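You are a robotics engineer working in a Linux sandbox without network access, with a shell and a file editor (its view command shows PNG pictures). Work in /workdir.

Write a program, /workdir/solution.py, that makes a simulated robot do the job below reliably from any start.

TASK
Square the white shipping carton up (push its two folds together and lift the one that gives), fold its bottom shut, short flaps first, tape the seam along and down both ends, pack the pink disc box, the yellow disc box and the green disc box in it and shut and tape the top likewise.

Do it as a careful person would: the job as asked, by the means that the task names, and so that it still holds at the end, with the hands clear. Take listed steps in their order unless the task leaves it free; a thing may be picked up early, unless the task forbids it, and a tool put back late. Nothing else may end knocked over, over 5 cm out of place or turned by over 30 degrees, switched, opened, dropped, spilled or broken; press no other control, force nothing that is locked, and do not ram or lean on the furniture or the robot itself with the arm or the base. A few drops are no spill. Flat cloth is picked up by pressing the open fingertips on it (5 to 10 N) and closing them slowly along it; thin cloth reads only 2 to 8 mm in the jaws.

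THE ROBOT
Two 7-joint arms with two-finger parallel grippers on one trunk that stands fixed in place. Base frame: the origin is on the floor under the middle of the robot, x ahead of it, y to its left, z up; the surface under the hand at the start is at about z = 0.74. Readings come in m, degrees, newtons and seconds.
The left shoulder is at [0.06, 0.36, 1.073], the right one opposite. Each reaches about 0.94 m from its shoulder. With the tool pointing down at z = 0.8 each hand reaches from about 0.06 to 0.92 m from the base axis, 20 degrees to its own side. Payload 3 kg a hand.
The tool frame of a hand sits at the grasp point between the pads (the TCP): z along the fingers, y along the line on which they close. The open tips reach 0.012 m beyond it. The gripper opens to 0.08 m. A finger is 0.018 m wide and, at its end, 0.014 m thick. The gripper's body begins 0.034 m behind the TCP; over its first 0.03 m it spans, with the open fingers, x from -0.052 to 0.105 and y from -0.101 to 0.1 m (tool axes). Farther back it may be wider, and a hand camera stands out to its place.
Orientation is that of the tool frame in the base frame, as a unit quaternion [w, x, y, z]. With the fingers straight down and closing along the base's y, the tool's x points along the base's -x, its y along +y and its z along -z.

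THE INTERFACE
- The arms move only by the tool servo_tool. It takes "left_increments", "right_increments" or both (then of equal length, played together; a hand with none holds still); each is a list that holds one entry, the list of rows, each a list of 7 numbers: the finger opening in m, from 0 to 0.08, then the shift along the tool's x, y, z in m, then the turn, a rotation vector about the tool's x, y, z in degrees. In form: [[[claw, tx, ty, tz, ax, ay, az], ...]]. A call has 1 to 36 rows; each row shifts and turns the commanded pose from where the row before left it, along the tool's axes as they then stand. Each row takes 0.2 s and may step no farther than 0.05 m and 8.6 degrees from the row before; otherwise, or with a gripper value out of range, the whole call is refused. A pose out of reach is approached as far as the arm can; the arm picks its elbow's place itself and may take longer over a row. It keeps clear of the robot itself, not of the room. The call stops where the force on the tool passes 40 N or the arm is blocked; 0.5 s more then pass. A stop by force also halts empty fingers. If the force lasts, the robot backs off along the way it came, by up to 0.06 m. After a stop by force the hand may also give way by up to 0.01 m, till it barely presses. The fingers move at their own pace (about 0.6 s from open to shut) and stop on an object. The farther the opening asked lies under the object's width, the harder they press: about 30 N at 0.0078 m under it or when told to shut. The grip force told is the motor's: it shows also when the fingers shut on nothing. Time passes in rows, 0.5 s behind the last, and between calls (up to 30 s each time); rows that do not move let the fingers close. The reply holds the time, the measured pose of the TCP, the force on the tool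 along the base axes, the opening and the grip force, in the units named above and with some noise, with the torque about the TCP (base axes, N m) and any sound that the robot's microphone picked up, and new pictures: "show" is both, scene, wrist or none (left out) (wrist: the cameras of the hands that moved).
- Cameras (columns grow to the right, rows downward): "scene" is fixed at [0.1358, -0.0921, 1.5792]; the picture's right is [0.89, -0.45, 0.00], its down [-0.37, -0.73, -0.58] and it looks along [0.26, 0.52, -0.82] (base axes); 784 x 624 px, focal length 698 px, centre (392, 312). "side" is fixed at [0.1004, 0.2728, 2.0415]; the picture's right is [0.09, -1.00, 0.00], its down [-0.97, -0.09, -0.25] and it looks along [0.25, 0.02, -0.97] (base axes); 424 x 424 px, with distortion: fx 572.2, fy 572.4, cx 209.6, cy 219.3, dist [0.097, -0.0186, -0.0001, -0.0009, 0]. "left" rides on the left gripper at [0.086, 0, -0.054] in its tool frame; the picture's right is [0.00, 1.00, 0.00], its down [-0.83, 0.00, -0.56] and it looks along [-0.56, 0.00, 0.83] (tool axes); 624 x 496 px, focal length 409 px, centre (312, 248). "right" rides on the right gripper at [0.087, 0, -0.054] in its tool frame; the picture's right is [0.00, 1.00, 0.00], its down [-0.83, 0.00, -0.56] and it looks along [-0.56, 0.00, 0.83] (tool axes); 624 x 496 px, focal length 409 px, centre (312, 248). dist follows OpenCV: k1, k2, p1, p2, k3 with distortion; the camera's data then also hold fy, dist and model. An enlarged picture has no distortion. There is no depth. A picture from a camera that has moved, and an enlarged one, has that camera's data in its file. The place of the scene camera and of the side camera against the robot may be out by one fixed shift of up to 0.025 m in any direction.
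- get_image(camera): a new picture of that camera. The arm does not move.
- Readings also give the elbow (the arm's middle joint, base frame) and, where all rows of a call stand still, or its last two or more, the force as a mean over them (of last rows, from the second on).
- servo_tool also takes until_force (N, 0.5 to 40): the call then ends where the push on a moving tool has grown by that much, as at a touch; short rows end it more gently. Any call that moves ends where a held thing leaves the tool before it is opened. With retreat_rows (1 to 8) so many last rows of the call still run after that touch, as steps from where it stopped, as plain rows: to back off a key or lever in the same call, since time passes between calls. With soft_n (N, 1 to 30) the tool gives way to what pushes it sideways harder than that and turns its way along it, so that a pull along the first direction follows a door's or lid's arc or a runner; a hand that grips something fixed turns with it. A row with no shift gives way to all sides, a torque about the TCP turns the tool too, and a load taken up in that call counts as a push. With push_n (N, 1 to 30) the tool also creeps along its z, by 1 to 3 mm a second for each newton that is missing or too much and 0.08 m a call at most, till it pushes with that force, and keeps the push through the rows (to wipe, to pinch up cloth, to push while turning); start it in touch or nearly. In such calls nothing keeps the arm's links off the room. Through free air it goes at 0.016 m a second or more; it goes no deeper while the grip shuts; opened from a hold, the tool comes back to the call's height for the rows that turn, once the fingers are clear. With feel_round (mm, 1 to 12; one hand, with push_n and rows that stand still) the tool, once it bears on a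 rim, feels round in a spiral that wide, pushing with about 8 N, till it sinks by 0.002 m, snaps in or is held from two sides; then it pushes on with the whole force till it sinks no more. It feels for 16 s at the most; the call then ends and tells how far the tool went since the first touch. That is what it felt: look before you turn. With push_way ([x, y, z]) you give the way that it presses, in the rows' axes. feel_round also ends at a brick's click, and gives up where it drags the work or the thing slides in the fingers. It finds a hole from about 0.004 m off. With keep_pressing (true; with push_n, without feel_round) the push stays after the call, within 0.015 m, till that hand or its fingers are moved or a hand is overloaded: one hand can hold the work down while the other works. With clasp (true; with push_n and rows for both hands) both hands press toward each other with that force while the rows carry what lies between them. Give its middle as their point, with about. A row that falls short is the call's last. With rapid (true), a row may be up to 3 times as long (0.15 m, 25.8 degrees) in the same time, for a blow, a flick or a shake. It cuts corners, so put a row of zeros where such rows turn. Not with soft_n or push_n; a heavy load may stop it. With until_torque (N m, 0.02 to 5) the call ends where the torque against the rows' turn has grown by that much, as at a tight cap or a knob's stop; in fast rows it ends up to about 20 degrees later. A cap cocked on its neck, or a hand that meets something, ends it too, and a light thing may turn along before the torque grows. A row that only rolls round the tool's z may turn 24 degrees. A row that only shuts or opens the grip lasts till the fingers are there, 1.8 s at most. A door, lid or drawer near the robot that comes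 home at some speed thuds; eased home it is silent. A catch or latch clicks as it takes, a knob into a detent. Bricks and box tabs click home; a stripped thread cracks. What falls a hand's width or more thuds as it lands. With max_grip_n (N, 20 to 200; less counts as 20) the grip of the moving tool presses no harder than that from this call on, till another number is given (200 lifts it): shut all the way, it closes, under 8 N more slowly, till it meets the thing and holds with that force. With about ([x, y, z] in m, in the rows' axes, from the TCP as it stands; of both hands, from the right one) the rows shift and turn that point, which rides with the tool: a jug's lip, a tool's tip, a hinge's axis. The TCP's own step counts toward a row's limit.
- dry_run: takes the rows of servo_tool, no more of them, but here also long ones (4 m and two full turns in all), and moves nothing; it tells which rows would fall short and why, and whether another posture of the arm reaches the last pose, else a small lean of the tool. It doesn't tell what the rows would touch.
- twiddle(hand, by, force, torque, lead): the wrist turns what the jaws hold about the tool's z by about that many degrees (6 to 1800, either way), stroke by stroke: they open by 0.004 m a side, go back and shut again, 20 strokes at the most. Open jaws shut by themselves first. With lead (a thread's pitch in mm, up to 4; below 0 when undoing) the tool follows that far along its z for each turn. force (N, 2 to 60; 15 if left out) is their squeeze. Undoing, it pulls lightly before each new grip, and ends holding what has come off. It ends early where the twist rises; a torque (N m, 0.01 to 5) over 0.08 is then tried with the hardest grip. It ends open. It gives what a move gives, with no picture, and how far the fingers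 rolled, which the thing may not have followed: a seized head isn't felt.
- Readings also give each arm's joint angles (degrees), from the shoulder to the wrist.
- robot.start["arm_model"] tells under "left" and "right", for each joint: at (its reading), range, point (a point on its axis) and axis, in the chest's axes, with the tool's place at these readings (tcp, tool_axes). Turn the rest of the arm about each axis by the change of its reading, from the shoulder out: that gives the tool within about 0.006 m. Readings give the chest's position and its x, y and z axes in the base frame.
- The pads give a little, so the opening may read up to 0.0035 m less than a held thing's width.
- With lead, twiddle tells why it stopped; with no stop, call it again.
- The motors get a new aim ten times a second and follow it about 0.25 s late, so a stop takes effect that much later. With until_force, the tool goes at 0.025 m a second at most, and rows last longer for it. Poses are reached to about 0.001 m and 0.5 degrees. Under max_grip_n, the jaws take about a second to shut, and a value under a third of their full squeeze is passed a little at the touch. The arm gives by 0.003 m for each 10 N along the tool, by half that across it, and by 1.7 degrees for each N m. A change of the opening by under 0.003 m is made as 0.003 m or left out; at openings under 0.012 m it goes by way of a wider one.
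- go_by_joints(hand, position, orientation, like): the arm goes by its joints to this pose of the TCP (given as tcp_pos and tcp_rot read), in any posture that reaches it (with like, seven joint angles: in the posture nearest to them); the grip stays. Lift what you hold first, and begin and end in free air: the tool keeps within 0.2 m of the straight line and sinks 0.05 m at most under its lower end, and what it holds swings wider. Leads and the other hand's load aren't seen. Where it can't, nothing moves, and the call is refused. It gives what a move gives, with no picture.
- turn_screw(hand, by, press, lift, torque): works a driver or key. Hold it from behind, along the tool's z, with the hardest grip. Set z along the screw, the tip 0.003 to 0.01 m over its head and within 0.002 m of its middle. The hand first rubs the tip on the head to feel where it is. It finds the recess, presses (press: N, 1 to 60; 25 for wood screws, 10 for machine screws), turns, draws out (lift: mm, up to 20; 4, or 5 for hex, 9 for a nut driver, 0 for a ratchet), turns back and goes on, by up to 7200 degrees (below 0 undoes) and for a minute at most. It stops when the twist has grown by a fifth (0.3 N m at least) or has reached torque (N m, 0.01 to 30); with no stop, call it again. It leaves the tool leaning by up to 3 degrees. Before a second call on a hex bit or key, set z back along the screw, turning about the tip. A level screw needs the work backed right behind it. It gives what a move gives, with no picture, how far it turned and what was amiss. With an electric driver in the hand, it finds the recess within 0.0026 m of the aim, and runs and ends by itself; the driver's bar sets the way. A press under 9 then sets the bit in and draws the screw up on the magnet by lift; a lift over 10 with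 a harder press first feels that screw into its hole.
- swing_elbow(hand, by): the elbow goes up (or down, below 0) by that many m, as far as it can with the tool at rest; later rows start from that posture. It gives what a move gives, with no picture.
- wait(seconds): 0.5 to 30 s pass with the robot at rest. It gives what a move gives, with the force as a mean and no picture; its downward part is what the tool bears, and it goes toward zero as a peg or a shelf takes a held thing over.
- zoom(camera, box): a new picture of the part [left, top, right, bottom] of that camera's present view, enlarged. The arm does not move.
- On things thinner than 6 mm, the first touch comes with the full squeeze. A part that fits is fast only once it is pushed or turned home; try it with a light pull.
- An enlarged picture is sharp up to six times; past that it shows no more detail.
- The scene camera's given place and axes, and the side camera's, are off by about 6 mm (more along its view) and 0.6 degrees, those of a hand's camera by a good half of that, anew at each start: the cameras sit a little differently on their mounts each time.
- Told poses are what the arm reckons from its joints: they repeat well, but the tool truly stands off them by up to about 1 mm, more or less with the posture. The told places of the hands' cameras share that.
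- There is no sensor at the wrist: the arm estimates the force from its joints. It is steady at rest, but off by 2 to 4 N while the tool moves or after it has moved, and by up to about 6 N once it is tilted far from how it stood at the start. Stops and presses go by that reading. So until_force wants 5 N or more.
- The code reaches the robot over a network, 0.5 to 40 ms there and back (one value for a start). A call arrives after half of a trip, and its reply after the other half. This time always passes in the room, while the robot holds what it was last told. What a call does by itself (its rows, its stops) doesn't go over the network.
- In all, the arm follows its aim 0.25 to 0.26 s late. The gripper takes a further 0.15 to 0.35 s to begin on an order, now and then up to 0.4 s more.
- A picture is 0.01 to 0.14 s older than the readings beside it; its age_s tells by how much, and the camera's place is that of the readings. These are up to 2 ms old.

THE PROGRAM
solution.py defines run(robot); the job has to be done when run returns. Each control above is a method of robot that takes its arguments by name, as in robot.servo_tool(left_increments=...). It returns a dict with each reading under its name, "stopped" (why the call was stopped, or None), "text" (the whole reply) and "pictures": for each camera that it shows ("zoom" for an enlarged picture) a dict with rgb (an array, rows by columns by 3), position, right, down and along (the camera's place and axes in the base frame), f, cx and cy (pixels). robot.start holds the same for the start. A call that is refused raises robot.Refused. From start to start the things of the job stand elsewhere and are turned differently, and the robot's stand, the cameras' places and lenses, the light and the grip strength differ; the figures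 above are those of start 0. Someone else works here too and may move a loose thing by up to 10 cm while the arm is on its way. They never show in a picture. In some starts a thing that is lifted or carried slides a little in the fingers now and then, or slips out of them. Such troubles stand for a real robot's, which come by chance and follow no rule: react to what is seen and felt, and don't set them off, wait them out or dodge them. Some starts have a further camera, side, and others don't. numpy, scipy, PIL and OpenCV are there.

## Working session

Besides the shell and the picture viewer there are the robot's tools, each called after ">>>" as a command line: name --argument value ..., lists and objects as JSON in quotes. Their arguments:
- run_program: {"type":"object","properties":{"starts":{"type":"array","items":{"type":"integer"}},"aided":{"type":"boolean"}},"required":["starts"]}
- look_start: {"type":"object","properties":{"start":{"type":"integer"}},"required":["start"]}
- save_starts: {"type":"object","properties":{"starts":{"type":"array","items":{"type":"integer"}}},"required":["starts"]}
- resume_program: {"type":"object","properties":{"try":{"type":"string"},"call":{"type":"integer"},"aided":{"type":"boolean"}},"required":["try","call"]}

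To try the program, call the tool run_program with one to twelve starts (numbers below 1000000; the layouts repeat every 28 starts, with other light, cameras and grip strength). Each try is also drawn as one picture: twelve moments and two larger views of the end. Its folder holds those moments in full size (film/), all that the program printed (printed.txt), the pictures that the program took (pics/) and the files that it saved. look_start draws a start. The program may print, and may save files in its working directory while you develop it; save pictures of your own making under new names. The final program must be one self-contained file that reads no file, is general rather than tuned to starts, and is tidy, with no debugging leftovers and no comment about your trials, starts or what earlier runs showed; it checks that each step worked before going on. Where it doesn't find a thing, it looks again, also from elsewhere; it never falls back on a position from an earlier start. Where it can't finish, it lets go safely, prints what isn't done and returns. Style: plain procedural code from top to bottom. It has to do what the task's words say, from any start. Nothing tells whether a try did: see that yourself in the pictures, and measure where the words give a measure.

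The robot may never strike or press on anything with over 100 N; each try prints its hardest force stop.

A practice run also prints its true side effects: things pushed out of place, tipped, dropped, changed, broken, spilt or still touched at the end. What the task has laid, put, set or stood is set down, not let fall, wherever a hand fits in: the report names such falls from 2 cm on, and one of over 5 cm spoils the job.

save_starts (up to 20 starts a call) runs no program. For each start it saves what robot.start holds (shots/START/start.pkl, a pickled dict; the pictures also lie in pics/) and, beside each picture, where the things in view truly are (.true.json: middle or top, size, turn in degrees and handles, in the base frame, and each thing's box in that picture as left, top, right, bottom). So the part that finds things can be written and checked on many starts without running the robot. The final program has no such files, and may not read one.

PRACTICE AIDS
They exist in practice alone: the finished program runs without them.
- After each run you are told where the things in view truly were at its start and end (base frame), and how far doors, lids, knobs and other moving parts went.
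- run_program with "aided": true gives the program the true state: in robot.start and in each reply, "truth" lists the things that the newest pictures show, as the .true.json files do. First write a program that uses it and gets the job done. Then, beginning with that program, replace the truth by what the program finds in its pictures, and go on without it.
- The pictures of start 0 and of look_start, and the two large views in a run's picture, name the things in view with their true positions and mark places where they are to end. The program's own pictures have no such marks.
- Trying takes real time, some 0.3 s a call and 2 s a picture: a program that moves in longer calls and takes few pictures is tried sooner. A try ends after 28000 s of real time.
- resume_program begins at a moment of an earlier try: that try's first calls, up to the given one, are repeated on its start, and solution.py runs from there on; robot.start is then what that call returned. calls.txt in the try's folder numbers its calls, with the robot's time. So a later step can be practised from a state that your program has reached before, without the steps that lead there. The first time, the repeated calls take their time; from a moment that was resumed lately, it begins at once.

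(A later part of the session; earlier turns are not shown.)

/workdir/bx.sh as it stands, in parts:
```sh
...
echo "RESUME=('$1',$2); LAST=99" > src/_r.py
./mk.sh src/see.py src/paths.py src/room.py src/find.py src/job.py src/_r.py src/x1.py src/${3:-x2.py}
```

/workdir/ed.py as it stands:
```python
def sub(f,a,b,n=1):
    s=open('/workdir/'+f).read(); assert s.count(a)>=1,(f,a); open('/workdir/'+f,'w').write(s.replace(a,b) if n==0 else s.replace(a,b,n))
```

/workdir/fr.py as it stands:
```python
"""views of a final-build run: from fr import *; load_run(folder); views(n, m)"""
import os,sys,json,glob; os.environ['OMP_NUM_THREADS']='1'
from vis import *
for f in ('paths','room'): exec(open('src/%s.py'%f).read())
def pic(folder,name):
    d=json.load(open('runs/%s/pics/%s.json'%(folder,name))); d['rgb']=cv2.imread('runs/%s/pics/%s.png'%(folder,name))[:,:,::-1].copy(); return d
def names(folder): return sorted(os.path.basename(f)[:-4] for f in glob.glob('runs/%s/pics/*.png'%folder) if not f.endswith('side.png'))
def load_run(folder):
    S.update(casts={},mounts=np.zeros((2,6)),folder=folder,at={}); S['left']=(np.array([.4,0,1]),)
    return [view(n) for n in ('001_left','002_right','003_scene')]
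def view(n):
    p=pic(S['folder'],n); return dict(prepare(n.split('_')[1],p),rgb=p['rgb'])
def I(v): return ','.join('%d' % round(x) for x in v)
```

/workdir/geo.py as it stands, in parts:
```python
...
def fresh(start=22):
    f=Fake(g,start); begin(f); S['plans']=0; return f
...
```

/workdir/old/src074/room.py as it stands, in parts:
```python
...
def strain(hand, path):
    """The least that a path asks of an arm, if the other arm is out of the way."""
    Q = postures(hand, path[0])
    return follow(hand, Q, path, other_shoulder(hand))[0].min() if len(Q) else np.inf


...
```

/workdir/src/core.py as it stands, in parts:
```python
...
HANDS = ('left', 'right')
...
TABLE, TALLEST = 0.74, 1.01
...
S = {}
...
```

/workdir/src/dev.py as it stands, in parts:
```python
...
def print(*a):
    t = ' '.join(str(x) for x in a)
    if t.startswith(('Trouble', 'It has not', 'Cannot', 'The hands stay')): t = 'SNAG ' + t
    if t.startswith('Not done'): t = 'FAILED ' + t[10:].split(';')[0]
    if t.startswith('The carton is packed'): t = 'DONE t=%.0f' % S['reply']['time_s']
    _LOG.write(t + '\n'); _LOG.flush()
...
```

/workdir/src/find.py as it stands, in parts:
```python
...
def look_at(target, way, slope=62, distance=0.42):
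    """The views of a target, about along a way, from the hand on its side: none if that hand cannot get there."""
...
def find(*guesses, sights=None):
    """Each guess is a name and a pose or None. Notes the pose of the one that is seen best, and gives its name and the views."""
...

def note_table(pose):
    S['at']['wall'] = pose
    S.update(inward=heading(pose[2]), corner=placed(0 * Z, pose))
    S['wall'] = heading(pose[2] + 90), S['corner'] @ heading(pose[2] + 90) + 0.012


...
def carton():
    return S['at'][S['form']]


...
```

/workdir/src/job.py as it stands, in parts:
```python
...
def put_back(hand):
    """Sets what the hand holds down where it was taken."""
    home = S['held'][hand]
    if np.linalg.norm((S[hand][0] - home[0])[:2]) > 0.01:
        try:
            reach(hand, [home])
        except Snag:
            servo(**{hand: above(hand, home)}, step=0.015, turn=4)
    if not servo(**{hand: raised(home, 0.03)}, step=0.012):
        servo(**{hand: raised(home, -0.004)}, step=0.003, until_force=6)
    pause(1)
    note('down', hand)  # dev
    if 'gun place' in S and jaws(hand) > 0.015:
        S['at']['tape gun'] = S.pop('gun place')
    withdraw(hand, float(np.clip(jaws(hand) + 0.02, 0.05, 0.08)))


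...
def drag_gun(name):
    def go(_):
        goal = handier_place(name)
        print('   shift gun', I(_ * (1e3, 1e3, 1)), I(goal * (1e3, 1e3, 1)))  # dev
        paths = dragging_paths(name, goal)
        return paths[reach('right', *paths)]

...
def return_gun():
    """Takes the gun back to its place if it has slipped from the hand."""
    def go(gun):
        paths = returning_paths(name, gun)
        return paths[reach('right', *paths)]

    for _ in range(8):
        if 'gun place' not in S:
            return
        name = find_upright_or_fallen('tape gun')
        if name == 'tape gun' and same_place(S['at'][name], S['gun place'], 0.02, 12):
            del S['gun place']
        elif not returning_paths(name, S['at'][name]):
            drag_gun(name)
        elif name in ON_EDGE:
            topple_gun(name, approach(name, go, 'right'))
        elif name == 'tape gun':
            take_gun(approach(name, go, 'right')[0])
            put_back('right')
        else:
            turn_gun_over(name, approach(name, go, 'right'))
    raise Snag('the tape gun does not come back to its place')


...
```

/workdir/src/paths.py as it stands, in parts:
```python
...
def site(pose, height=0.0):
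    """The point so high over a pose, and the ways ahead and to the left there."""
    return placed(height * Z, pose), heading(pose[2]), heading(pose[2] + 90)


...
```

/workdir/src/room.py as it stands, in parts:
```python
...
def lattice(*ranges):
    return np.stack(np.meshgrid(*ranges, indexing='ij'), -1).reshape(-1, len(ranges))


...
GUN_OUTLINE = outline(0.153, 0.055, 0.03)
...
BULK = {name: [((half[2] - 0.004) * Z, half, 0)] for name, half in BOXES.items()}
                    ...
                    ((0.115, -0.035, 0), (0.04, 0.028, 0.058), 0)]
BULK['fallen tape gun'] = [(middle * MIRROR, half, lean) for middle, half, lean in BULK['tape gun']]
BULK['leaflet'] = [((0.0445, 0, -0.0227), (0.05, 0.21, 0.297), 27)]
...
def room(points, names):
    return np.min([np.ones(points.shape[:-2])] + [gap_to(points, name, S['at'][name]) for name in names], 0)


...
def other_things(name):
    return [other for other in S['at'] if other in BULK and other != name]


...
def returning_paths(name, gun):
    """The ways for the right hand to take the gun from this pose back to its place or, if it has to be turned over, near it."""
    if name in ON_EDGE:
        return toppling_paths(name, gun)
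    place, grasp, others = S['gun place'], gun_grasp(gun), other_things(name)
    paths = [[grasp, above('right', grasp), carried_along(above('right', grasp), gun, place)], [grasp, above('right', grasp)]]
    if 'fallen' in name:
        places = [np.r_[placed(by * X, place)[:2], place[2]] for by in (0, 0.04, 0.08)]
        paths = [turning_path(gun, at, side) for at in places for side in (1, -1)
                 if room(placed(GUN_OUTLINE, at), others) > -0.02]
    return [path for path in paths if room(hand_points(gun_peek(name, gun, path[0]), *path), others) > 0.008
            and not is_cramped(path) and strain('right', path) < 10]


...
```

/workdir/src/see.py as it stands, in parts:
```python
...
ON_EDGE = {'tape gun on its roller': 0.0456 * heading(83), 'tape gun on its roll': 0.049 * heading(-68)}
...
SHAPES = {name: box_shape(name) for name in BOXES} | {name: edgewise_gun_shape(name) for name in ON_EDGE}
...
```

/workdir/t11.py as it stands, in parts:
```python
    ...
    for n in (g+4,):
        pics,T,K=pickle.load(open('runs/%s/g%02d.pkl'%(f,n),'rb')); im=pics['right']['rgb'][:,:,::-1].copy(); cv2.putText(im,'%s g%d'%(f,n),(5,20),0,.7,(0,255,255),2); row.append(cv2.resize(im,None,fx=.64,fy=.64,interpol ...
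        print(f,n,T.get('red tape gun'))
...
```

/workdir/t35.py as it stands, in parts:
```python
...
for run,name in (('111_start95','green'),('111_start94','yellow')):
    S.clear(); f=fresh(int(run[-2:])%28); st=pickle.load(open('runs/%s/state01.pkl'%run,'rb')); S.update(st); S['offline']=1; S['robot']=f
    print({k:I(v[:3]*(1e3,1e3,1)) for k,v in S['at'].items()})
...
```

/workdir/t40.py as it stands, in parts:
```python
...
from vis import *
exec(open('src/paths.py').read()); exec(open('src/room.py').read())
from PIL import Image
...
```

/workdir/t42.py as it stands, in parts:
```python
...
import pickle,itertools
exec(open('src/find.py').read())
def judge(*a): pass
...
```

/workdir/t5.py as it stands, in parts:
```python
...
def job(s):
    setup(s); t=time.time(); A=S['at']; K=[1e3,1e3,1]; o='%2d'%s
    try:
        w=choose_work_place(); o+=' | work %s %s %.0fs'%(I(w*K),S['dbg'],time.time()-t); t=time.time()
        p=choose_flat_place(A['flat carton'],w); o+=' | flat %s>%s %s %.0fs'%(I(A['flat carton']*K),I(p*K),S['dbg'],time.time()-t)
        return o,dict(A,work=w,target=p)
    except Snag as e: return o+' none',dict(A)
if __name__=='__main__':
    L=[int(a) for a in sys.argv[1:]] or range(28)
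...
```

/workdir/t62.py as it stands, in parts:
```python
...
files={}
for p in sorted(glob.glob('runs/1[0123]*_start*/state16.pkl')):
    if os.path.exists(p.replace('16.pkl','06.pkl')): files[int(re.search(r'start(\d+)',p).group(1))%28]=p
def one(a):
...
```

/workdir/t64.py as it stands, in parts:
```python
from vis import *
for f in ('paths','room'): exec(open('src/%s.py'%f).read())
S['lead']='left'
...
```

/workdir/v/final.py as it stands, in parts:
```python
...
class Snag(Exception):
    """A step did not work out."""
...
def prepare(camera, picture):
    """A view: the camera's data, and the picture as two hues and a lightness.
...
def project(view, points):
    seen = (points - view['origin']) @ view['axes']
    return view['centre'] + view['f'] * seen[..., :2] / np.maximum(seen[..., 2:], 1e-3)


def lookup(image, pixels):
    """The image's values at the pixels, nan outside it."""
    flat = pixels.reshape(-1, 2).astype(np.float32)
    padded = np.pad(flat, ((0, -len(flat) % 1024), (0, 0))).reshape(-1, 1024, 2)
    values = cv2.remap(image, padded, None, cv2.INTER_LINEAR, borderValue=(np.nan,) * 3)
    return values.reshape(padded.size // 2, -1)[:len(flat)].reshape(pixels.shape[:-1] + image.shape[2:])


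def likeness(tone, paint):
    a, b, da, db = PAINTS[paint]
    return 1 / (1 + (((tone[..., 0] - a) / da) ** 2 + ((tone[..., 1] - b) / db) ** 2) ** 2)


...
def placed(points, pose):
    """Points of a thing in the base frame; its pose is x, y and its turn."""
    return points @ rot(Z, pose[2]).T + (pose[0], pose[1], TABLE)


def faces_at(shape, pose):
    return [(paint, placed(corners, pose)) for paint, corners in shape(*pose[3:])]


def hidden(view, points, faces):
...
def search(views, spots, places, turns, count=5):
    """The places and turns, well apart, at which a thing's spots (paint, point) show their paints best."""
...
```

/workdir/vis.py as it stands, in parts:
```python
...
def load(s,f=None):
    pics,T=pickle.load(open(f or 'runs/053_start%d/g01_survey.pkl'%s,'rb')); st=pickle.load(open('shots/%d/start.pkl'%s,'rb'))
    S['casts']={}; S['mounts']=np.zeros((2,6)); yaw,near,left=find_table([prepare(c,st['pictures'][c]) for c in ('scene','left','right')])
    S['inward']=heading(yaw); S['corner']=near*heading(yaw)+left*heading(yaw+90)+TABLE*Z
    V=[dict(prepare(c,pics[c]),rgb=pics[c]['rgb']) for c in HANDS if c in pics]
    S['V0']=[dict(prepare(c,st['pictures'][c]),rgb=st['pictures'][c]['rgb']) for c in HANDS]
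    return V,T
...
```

```bash
cd /workdir; cat runs/143_start204/log.txt | cut -c1-200 | sed 's/[a-z]bf=90//g; s/[bf]tf=-[0-9]*//g'| tail -50
```

```text
== 14 experiment t=1065 call=421 g=62 cpu=0
pose 627,-261,-12 -6,1,-197 6,-1,-199
   <0>   rw=87     | C 639,-193,791 yaw -13 tilt 90 | box 679,-245,784 yaw -13 tilt 0 | box 668,-298,784 yaw 167 tilt 0 | box 588,-224,784 yaw -13 tilt 0
[0] t=1068.3 | L p=492,-222,898 e=0,0,1 F=-3,2,2 g=0.0 | R p=762,-301,898 e=1,0,1 F=-1,1,-2 g=0.0
[0] t=1069.8 | L p=514,-226,906 e=0,0,0 F=-2,1,1 g=0.0 | R p=741,-296,907 e=1,0,0 F=1,-1,-3 g=0.0
   <0> rtf=2 ltf=3 rw=87       | C 639,-193,791 yaw -13 tilt 90 | box 679,-245,784 yaw -13 tilt 0 | box 668,-299,784 yaw 167 tilt 0 | box 587,-225,784 yaw -13 til
[5] t=1071.3 | L p=537,-232,899 e=-1,0,1 F=-4,2,3 g=0.0 | R p=718,-292,900 e=2,0,2 F=5,-1,-2 g=0.0
   <5> rtf=26 ltf=27 rw=87       | C 638,-193,791 yaw -12 tilt 90 | box 679,-245,784 yaw -12 tilt 0 | box 668,-298,784 yaw 168 tilt 0 | box 587,-225,784 yaw -13 t
[10] t=1072.9 | L p=554,-235,884 e=1,0,2 F=-2,0,7 g=0.0 | R p=701,-288,885 e=0,0,3 F=0,-3,1 g=0.0
   <10> rtf=46 ltf=48 rw=87       | C 638,-193,791 yaw -12 tilt 90 | box 679,-245,784 yaw -12 tilt 0 | box 668,-298,784 yaw 168 tilt 0 | box 587,-226,784 yaw -12 
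[15] t=1074.4 | L p=568,-239,869 e=-2,0,1 F=-7,1,4 g=0.0 | R p=686,-284,870 e=2,0,2 F=5,-3,0 g=0.0
   <15> rtf=67 ltf=69 rw=87       | C 638,-194,791 yaw -12 tilt 90 | box 679,-245,784 yaw -12 tilt 0 | box 668,-299,784 yaw 168 tilt 0 | box 587,-226,784 yaw -13 
[20] t=1076.0 | L p=578,-241,849 e=-1,-1,2 F=-4,1,4 g=0.0 | R p=676,-282,850 e=1,0,2 F=2,-2,1 g=0.0
   <20> rtf=101 ltf=102 rw=87       | C 638,-194,791 yaw -12 tilt 90 | box 679,-245,784 yaw -12 tilt 0 | box 668,-299,784 yaw 168 tilt 0 | box 587,-226,784 yaw -1
   <w> rtf=101 ltf=102 rw=87       | C 638,-194,791 yaw -12 tilt 90 | box 679,-245,784 yaw -12 tilt 0 | box 668,-299,784 yaw 168 tilt 0 | box 587,-226,784 yaw -13
   <b> rtf=60 ltf=60 rw=87       | C 638,-194,791 yaw -12 tilt 90 | box 679,-245,784 yaw -12 tilt 0 | box 668,-299,784 yaw 168 tilt 0 | box 587,-226,784 yaw -13 t
   <r> ltf=60 rtf=60   rw=87     | C 638,-194,791 yaw -12 tilt 90 | box 679,-245,784 yaw -12 tilt 0 | box 668,-299,784 yaw 168 tilt 0 | box 587,-226,784 yaw -13 t
FAILED fold the long top flaps
```

```bash
cd /workdir; cat > t65.py <<'EOF'
from vis import *
for f in ('paths','room'): exec(open('src/%s.py'%f).read())
import re,os
files={}
for p in sorted(glob.glob('runs/1[0123]*_start*/state01.pkl')):
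    if os.path.exists(p.replace('state01','g02')): files[int(re.search(r'start(\d+)',p).group(1))%28]=os.path.dirname(p)
out=[]
for s,d in sorted(files.items()):
    S.update(pickle.load(open(d+'/state01.pkl','rb'))); V=[]
    for g in (1,2): V+=[dict(prepare(c,p),rgb=p['rgb']) for c,p in pickle.load(open(d+'/g%02d.pkl'%g,'rb'))[0].items()]
    a,b=np.meshgrid(np.arange(.62,-.02,-.004),np.arange(-.2,.5,.004),indexing='ij')
    P=S['corner']+a[...,None]*S['inward']-(b[...,None]+S['lane'])*np.cross(Z,S['inward']); im=np.zeros(P.shape)
    for v in sorted(V,key=lambda v:v['camera']!='scene'):
        c=lookup(v['rgb'].astype(np.float32),project(v,P)); ok=~np.isnan(lookup(v['tone'],project(v,P))).any(-1); im[ok]=c[ok]
    im=im[:,:,::-1].astype(np.uint8).copy()
    for k in (50,75,100): im[::4,k]=255
    cv2.putText(im,str(s),(2,14),0,.5,(0,255,255)); out.append(im)
while len(out)%7: out.append(out[0]*0)
cv2.imwrite('v/a.png',np.vstack([np.hstack(out[i:i+7]) for i in range(0,len(out),7)]))
EOF
python3 t65.py
```

```text
(no output)
```

View /workdir/v/a.png

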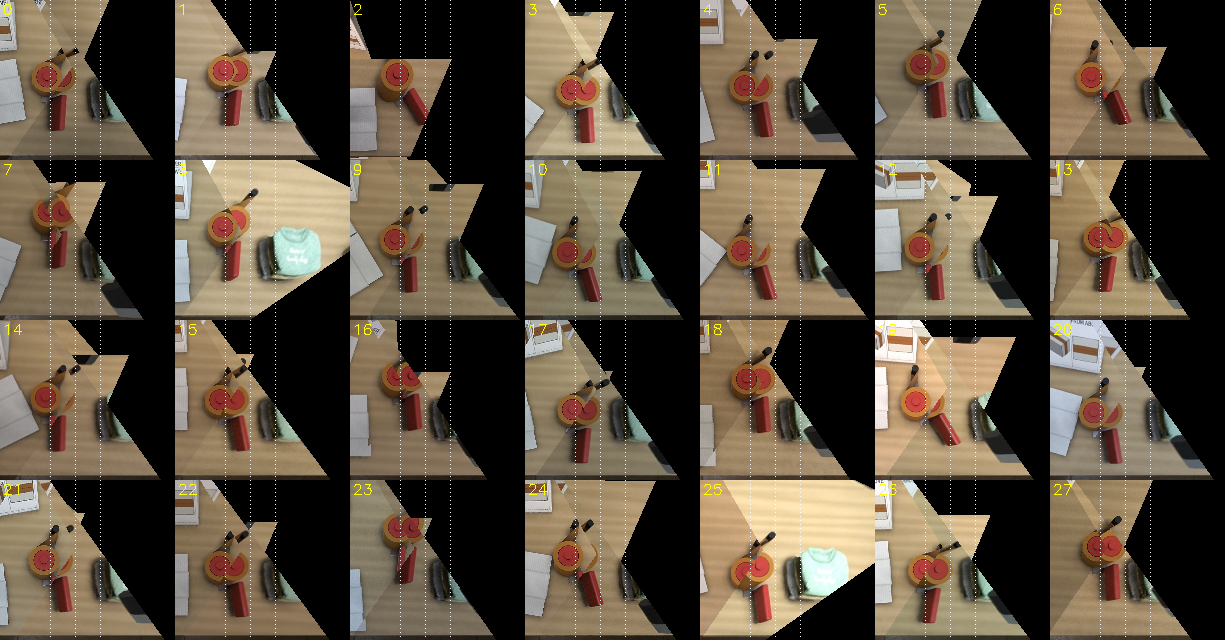

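```bash
cd /workdir; python3 - <<'EOF'
from fr import *
f='141_start200'; load_run(f)
V=[view(n) for n in ('251_right','249_right','231_right','208_right','163_right')]
x,y=np.meshgrid(np.arange(.35,.75,.003),np.arange(-.55,-.2,.003),indexing='ij')
for a,b in ((0,1),(0,2),(0,3),(0,4)):
    out=[]
    for h in np.arange(.02,.1,.005):
        P=np.dstack([x,y,x*0+TABLE+h]); A,B=(lookup(V[k]['tone'],project(V[k],P)) for k in (a,b))
        m=(A[...,0]<-.03)&~np.isnan(B).any(-1); m=cv2.erode(cv2.morphologyEx(np.uint8(m),cv2.MORPH_CLOSE,np.ones((9,9))),np.ones((5,5)))>0; m&=~np.isnan(B).any(-1)&~np.isnan(A).any(-1)
        out.append((round(np.corrcoef(A[m][:,2],B[m][:,2])[0,1],2) if m.sum()>200 else -1,round(h,3),m.sum(),I(P[m].min(0)*1e3) if m.any() else '',I(P[m].max(0)*1e3) if m.any() else ''))
    print(np.linalg.norm(V[a]['origin']-V[b]['origin']).round(2),max(out))
EOF
```

```text
0.36 (np.float64(-0.24), np.float64(0.04), np.int64(207), '566,-331,780', '659,-295,780')
0.25 (-1, np.float64(0.095), np.int64(0), '', '')
0.46 (np.float64(0.38), np.float64(0.035), np.int64(340), '500,-370,775', '587,-295,775')
0.4 (np.float64(0.82), np.float64(0.055), np.int64(1744), '512,-433,795', '662,-295,795')
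```

```bash
cd /workdir; python3 - <<'EOF'
from ed import sub
sub('src/find.py','''def note_table(pose):''','''def note_pile(name):
    """Looks what else lies on the table beyond the gun's place, and notes a block that holds it. The gun goes by this name."""
    table, aheads, asides = S['at']['wall'], np.arange(0.04, 0.56, 0.005), -S['lane'] - np.arange(0.06, 0.36, 0.005)
    cells = lattice(aheads, asides, [0])
    for view in look_at(placed(np.array([0.26, -S['lane'] - 0.15, 0]), table), S['inward'], 76):
        covered = likeness(lookup(view['tone'], project(view, placed(cells, table))), 'wood') < 0.2
        covered &= ~hidden(view, placed(cells, table), faces_at(SHAPES[name], S['at'][name]))
        pile = cells[cv2.morphologyEx(np.uint8(covered).reshape(len(aheads), -1), cv2.MORPH_OPEN, np.ones((13, 13))).ravel() > 0]
        if len(pile):
            BULK['pile'] = [((pile.min(0) + pile.max(0)) / 2, np.ptp(pile, axis=0) / 2 + 0.058 * Z, 0)]
            S['at']['pile'] = table
            print('   shift: pile', I(pile.min(0) * 1e3), I(pile.max(0) * 1e3), 'lane', S['lane'])  # dev


def note_table(pose):''')
sub('src/job.py','''            del S['gun place']
        elif not returning_paths(name, S['at'][name]):
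''','''            del S['gun place']
            return
        if 'pile' not in S['at']:
            note_pile(name)
        if not returning_paths(name, S['at'][name]):
''')
sub('src/room.py','''        places = [np.r_[placed(by * X, place)[:2], place[2]] for by in (0, 0.04, 0.08)]
''','''        places = [np.r_[placed(by, place)[:2], place[2]] for by in lattice((0, 0.04, 0.08), (0, 0.04), [0])]
''')
EOF
cat > t66.py <<'EOF'
"""Monte Carlo of fallen guns, with the pile: python3 t66.py seed"""
import sys,glob,re; args=[int(a) for a in sys.argv[1:]]; sys.argv=sys.argv[:1]
from t5 import *
import geo; G=geo.g
files={}
for p in sorted(glob.glob('runs/1[0123]*_start*/state16.pkl')):
    if os.path.exists(p.replace('16.pkl','06.pkl')): files[int(re.search(r'start(\d+)',p).group(1))%28]=p
def pile_of(d):
    K=pickle.load(open(d+'/state01.pkl','rb')); V=[]; S.update({k:K[k] for k in ('casts','mounts')})
    for g in (1,2): V+=[prepare(c,p) for c,p in pickle.load(open(d+'/g%02d.pkl'%g,'rb'))[0].items() if c in HANDS]
    cells=lattice(np.arange(.1,.4,.005),-K['lane']-np.arange(.09,.3,.005),[0]); best=None
    for v in V:
        t=lookup(v['tone'],project(v,placed(cells,K['at']['wall']))); m=(likeness(t,'wood')<.2)&(t[:,0]<.2)
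        m=cv2.morphologyEx(np.uint8(m).reshape(len(np.arange(.1,.4,.005)),-1),cv2.MORPH_OPEN,np.ones((13,5))).ravel()>0
        if m.sum()>100 and v['camera']=='left': best=cells[m][:,1].max()
    return best if best is not None else -K['lane']-.13
def one(a):
    s,seed=a; rng=np.random.default_rng(s+100*seed); k=(6,16)[int(rng.integers(2))]; t0=time.time()
    S.clear(); S['offline']=1; f=fresh(s); keep={h:S[h] for h in HANDS}; side=pile_of(os.path.dirname(files[s])); S.update(pickle.load(open(files[s].replace('16.pkl','%02d.pkl'%k),'rb'))); S.update(keep); S['plans']=0; A=S['at']
    G.update(print=lambda *a:None,trace=lambda *h:None,trace_plan=lambda *a:None)
    if not os.environ.get('NOPILE'): BULK['pile']=[((.225,side-.1,0),(.095,.1,.058),0)]; A['pile']=A['wall']
    home=S['gun place']=A.pop('tape gun'); name=(list(ON_EDGE)+['tape gun']+['fallen tape gun']*3)[int(rng.integers(6))]
    top,ahead,left=site(carton(),0); goal=(top+.12*ahead-.14*left)[:2]
    for _ in range(2000):
        p=np.r_[home[:2]+rng.uniform(0,1)*(goal-home[:2])+rng.normal(0,.05,2),home[2]+rng.uniform(-40,200)]
        P0=placed(GUN_OUTLINE*(1,.6,1),p)
        if room(P0,other_things(name))>.003 and (placed(0*Z,p)-S['corner'])@S['inward']>.05: break
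    A[name]=p; out='%2d/%d k%d pile %d %s %s:'%(s,seed,k,(-side-S['lane'])*1e3,name[-8:],I(p*(1e3,1e3,1))); ok=False
    try:
        if not G['returning_paths'](name,p):
            goal=G['handier_place'](name); paths=G['dragging_paths'](name,goal); load=next((l for q in paths for l in [strain('right',q)] if l<10),99)
            out+=' drag %s %.1f'%(I(goal*(1e3,1e3,1)),load); A[name]=p=goal
            if load>10: raise Snag('no drag')
        paths=G['returning_paths'](name,p); out+=' n=%d'%len(paths); ok=len(paths)>0
    except Snag as e: out+=' '+str(e)
    return out+' %.0fs'%(time.time()-t0),ok
if __name__=='__main__':
    with Pool(2) as Pl:
        R=Pl.map(one,[(s,seed) for seed in args for s in sorted(files)],1)
    for r,ok in R:
        if not ok or 'drag' in r: print('' if ok else 'BAD',r)
    print(sum(ok for _,ok in R),'of',len(R))
EOF
time python3 t66.py 1 2
```

```text
  1/1 k6 pile 135 tape gun 717,-70,384: drag 658,-129,384 0.0 n=6 15s
  5/1 k6 pile 135 tape gun 532,-85,141: drag 614,-109,171 0.0 n=12 6s
  7/1 k6 pile 130 tape gun 578,-78,-5: drag 605,-167,-5 0.0 n=6 7s
  8/1 k6 pile 140 tape gun 603,-466,368: drag 491,-580,368 0.0 n=6 6s
 10/1 k16 pile 180 tape gun 625,-113,-8: drag 615,-160,-8 0.0 n=6 7s
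 14/1 k6 pile 195 tape gun 638,-33,172: drag 617,-101,172 0.0 n=12 6s
 17/1 k6 pile 150 tape gun 637,-76,357: drag 572,-142,357 0.0 n=6 7s
 20/1 k6 pile 195 tape gun 570,-130,107: drag 565,-129,167 0.0 n=12 6s
 21/1 k6 pile 180 tape gun 603,-178,110: drag 560,-163,80 0.1 n=12 6s
 23/1 k6 pile 135 tape gun 833,-188,354: drag 683,-209,354 0.1 n=3 88s
 25/1 k6 pile 150 tape gun 560,-533,305: drag 465,-602,305 0.0 n=2 3s
  1/2 k6 pile 135 tape gun 582,-122,477: drag 688,-159,537 0.0 n=12 7s
  5/2 k16 pile 135 tape gun 713,-61,66: drag 674,-78,66 0.8 n=6 7s
  6/2 k16 pile 180 tape gun 701,-55,196: drag 624,-116,196 0.0 n=12 7s
  9/2 k16 pile 200 its roll 573,-52,-5: drag 611,-120,-35 0.3 n=1 2s
 11/2 k6 pile 200 tape gun 609,-59,163: drag 523,-145,163 0.0 n=2 1s
 12/2 k6 pile 210 tape gun 705,-87,5: drag 628,-135,5 0.0 n=6 10s
 13/2 k6 pile 130 tape gun 616,-72,406: drag 564,-214,376 0.0 n=6 7s
 16/2 k16 pile 135 tape gun 843,-149,126: drag 744,-150,126 0.5 n=8 18s
 19/2 k6 pile 190 tape gun 619,-44,28: drag 612,-105,28 0.0 n=6 7s
 25/2 k16 pile 150 tape gun 481,-565,439: drag 495,-542,439 0.0 n=4 2s
 26/2 k16 pile 150 tape gun 643,-150,485: drag 573,-142,545 0.0 n=10 5s
54 of 54
real	2m42.954s
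user	5m18.903s
sys	0m0.491s
```

```bash
cd /workdir && ls && ls src v | head -100 && wc -l src/*.py && cat b.sh fin.sh
```

```text
__pycache__
b.sh
bx.sh
ed.py
fin.sh
fr.py
geo.py
gv.py
kin.py
lay.py
lint.py
mk.sh
mkcache.py
mont.py
off.py
old
ortho.py
pics
rep.sh
runs
shots
show.sh
sim.py
solution.py
src
start0
t1.py
t10.py
t11.py
t12.py
t13.py
t14.py
t15.py
t16.py
t17.py
t18.py
t19.py
t2.py
t20.py
t21.py
t22.py
t23.py
t24.py
t25.py
t26.py
t27.py
t28.py
t29.py
t3.py
t30.py
t31.py
t32.py
t33.py
t34.py
t35.py
t36.py
t37.py
t38.py
t39.py
t4.py
t40.py
t41.py
t42.py
t43.py
t44.py
t5.py
t50.py
t51.py
t52.py
t53.py
t54.py
t6.py
t60.py
t61.py
t62.py
t63.py
t64.py
t65.py
t66.py
t7.py
t8.py
t9.py
v
vis.py
src:
_r.py
core.py
dev.py
find.py
head.py
job.py
paths.py
room.py
see.py
truth.py
x1.py
x2.py
x3.py
x4.py

v:
a.png
b.png
cal.pkl
final.py
final_122.py
final_141.py
layouts.pkl
layouts.png
m22.npy
o.txt
places.pkl
ranks.pkl
sim_a.txt
sim_b.txt
sim_c.txt
     1 src/_r.py
   508 src/core.py
   114 src/dev.py
   148 src/find.py
     6 src/head.py
   648 src/job.py
   243 src/paths.py
   370 src/room.py
   366 src/see.py
    31 src/truth.py
    19 src/x1.py
    11 src/x2.py
    21 src/x3.py
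    18 src/x4.py
  2504 total
#!/bin/bash
# b.sh [folder step] [last]: builds solution.py, for a fresh or a resumed run
if [ -n "$2" ]; then echo "RESUME=('$1',$2); LAST=${3:-99}" > src/_r.py; grep "^== $2 " runs/$1/log.txt; else echo "RESUME=None; LAST=${1:-99}" > src/_r.py; fi
./mk.sh src/see.py src/paths.py src/room.py src/find.py src/job.py src/_r.py src/x1.py
#!/bin/bash
# builds the final, self-contained solution.py
cat src/head.py src/core.py src/see.py src/paths.py src/room.py src/find.py src/job.py | grep -v '  # dev$' > solution.py; python3 -m py_compile solution.py && cp solution.py v/final.py
```

```bash
cd /workdir && ./b.sh && python3 -m py_compile solution.py && cat src/find.py | sed -n 1,148p
```

```text
# ---------------------------------------------------------------- finding things

def look(*cameras):
    return [prepare(camera, S['robot'].get_image(camera=camera)['pictures'][camera]) for camera in cameras or HANDS]


def look_at(target, way, slope=62, distance=0.42):
    """The views of a target, about along a way, from the hand on its side: none if that hand cannot get there."""
    hand = 'right' if (target - placed(0 * Z, S['work'])) @ heading(S['work'][2] + 90) < -0.05 else S['lead']
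    paths = [[looking(target, rot(Z, turn) @ way, slope - lower, distance)]
             for lower in (0, 12) for turn in (0, -25, 25, -50, 50)]
    try:
        make_way(hand, paths[0])
        reach(hand, *paths, way_made=True)
    except Snag:
        return []
    return look(hand)


def lookouts(guess, close=False):
    """Views from where the hands are, then from over the place where a thing should be, and from over each part of the table."""
    if not close:
        yield look()
    targets = list(placed(lattice((0.25, 0.42), (-0.45, -0.75, -0.15), [0]), S['at']['wall']))
    for target in targets if guess is None else [placed(0.05 * Z, guess)] + targets:
        views = look_at(target, S['inward'])
        if views:
            yield views
    park(*HANDS)
    yield look()


def find(*guesses, sights=None):
    """Each guess is a name and a pose or None. Notes the pose of the one that is seen best, and gives its name and the views."""
    for views in sights or lookouts(guesses[0][1]):
        name, pose, score, share = max(((name,) + spot(name, guess, views) for name, guess in guesses), key=lambda fit: fit[2])
        judge(name, pose, share)  # dev
        if share > 0.42 and score > 12:
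            S['at'][name] = pose
            return name, views
    raise Snag('the %s is not found' % guesses[0][0])


def find_again(name, close=False):
    find((name, S['at'][name]), sights=lookouts(S['at'][name], close))
    return S['at'][name]


def forget(*names):
    for name in names:
        S['at'].pop(name, None)


def find_upright_or_fallen(thing):
    """Looks closely at a box or the gun, which may have fallen on another face. Gives the name that it then goes by."""
    names = sorted((name for name in SHAPES if thing in name), key=len)
    guess = next(S['at'][name] for name in names if name in S['at'])
    found = find(*((name, guess) for name in names), sights=lookouts(guess, True))[0]
    forget(*(name for name in names if name != found))
    return found


def note_pile(name):
    """Looks what else lies on the table beyond the gun's place, and notes a block that holds it. The gun goes by this name."""
    table, aheads, asides = S['at']['wall'], np.arange(0.04, 0.56, 0.005), -S['lane'] - np.arange(0.06, 0.36, 0.005)
    cells = lattice(aheads, asides, [0])
    for view in look_at(placed(np.array([0.26, -S['lane'] - 0.15, 0]), table), S['inward'], 76):
        covered = likeness(lookup(view['tone'], project(view, placed(cells, table))), 'wood') < 0.2
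        covered &= ~hidden(view, placed(cells, table), faces_at(SHAPES[name], S['at'][name]))
        pile = cells[cv2.morphologyEx(np.uint8(covered).reshape(len(aheads), -1), cv2.MORPH_OPEN, np.ones((13, 13))).ravel() > 0]
        if len(pile):
            BULK['pile'] = [((pile.min(0) + pile.max(0)) / 2, np.ptp(pile, axis=0) / 2 + 0.058 * Z, 0)]
            S['at']['pile'] = table
            print('   shift: pile', I(pile.min(0) * 1e3), I(pile.max(0) * 1e3), 'lane', S['lane'])  # dev


def note_table(pose):
    S['at']['wall'] = pose
    S.update(inward=heading(pose[2]), corner=placed(0 * Z, pose))
    S['wall'] = heading(pose[2] + 90), S['corner'] @ heading(pose[2] + 90) + 0.012


def survey():
    """Finds the table and all that stands on it, and how the hands' cameras sit on their mounts."""
    first = look(*HANDS, 'scene')
    table = find_table(first)
    if table is None:
        move(*(raised(S[hand], 0.05) for hand in HANDS))
        raise Snag('the table is not seen')
    note_table(refine(first[:2], table_shape, table, (30, 22, 14, 9, 6)))
    S['work'] = np.r_[placed(np.array([0.2, -0.43, 0]), table)[:2], table[2]]
    S['lead'] = HANDS[int(S['work'][1] < -0.1)]
    park(*HANDS)
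    views = look()
    seen = [(table_shape, refine(views + first[:2], table_shape, S['at']['wall'], (22, 14, 9, 6)))]
    seen += [(SHAPES[name], pose) for name in THINGS for pose, _, share in [spot(name, None, views)] if share > 0.3]
    note_table(calibrate(views + first[:2], seen)[0])
    print('   table', I(S['at']['wall'] * (1e3, 1e3, 1)))  # dev
    for name in THINGS:
        find((name, None), sights=itertools.chain([[mounted(view, S['mounts']) for view in views]], lookouts(None, True)))
    S.update(form='flat carton', slots=SLOTS, lane=S['wall'][1] - placed(0 * Z, S['at']['tape gun']) @ S['wall'][0])


def carton():
    return S['at'][S['form']]


def see_carton(form, guess, *flaps):
    """Parks the hands, and tells whether the carton has taken this form, near the guess. Notes it, and these flaps' angles."""
    park(*HANDS)
    before, (S['form'], views) = S['form'], find((form, guess), (S['form'], carton()))
    if S['form'] != before:
        del S['at'][before]
    if flaps:
        S['at'][S['form']] = fit_flaps(views, SHAPES[S['form']], carton(), flaps)
        print('     flaps', I(carton()[3:]))  # dev
    print('     truth', brief(S['T']))  # dev
    S['views'] = views
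    return S['form'] == form


def same_place(pose, other, shift=0.008, turn=4):
    return np.linalg.norm(pose[:2] - other[:2]) < shift and abs(wrap(pose[2] - other[2], 180)) < turn


def seen_again(name, *hands):
    """A thing's pose as these hands see it now, if it is near where it was."""
    shape, views = SHAPES[name], look(*hands)
    tries = [refine(views, shape, S['at'][name], (first, 14, 9, 6, 4, 3)) for first in (14, 30)]
    pose = max(tries, key=lambda at: agreement(views, shape, at, 3))
    share = agreement(views, shape, pose, 3)[1]
    judge(name, pose, share, 'again')  # dev
    return pose if share > 0.4 and same_place(pose, S['at'][name], 0.012, 12) else None


def approach(name, go, *hands):
    """go(pose) takes the hands over a thing. It is called anew if the thing has been moved meanwhile. Gives what go gives."""
    for _ in range(4):
        planned = S['at'][name]
        outcome, pose = go(planned), seen_again(name, *hands)
        if pose is not None and same_place(pose, planned):
            return outcome
        park(*hands)
        if same_place(find_again(name, name in BOXES), planned):
            return go(S['at'][name])
    raise Snag('the %s does not stay in its place' % name)
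```

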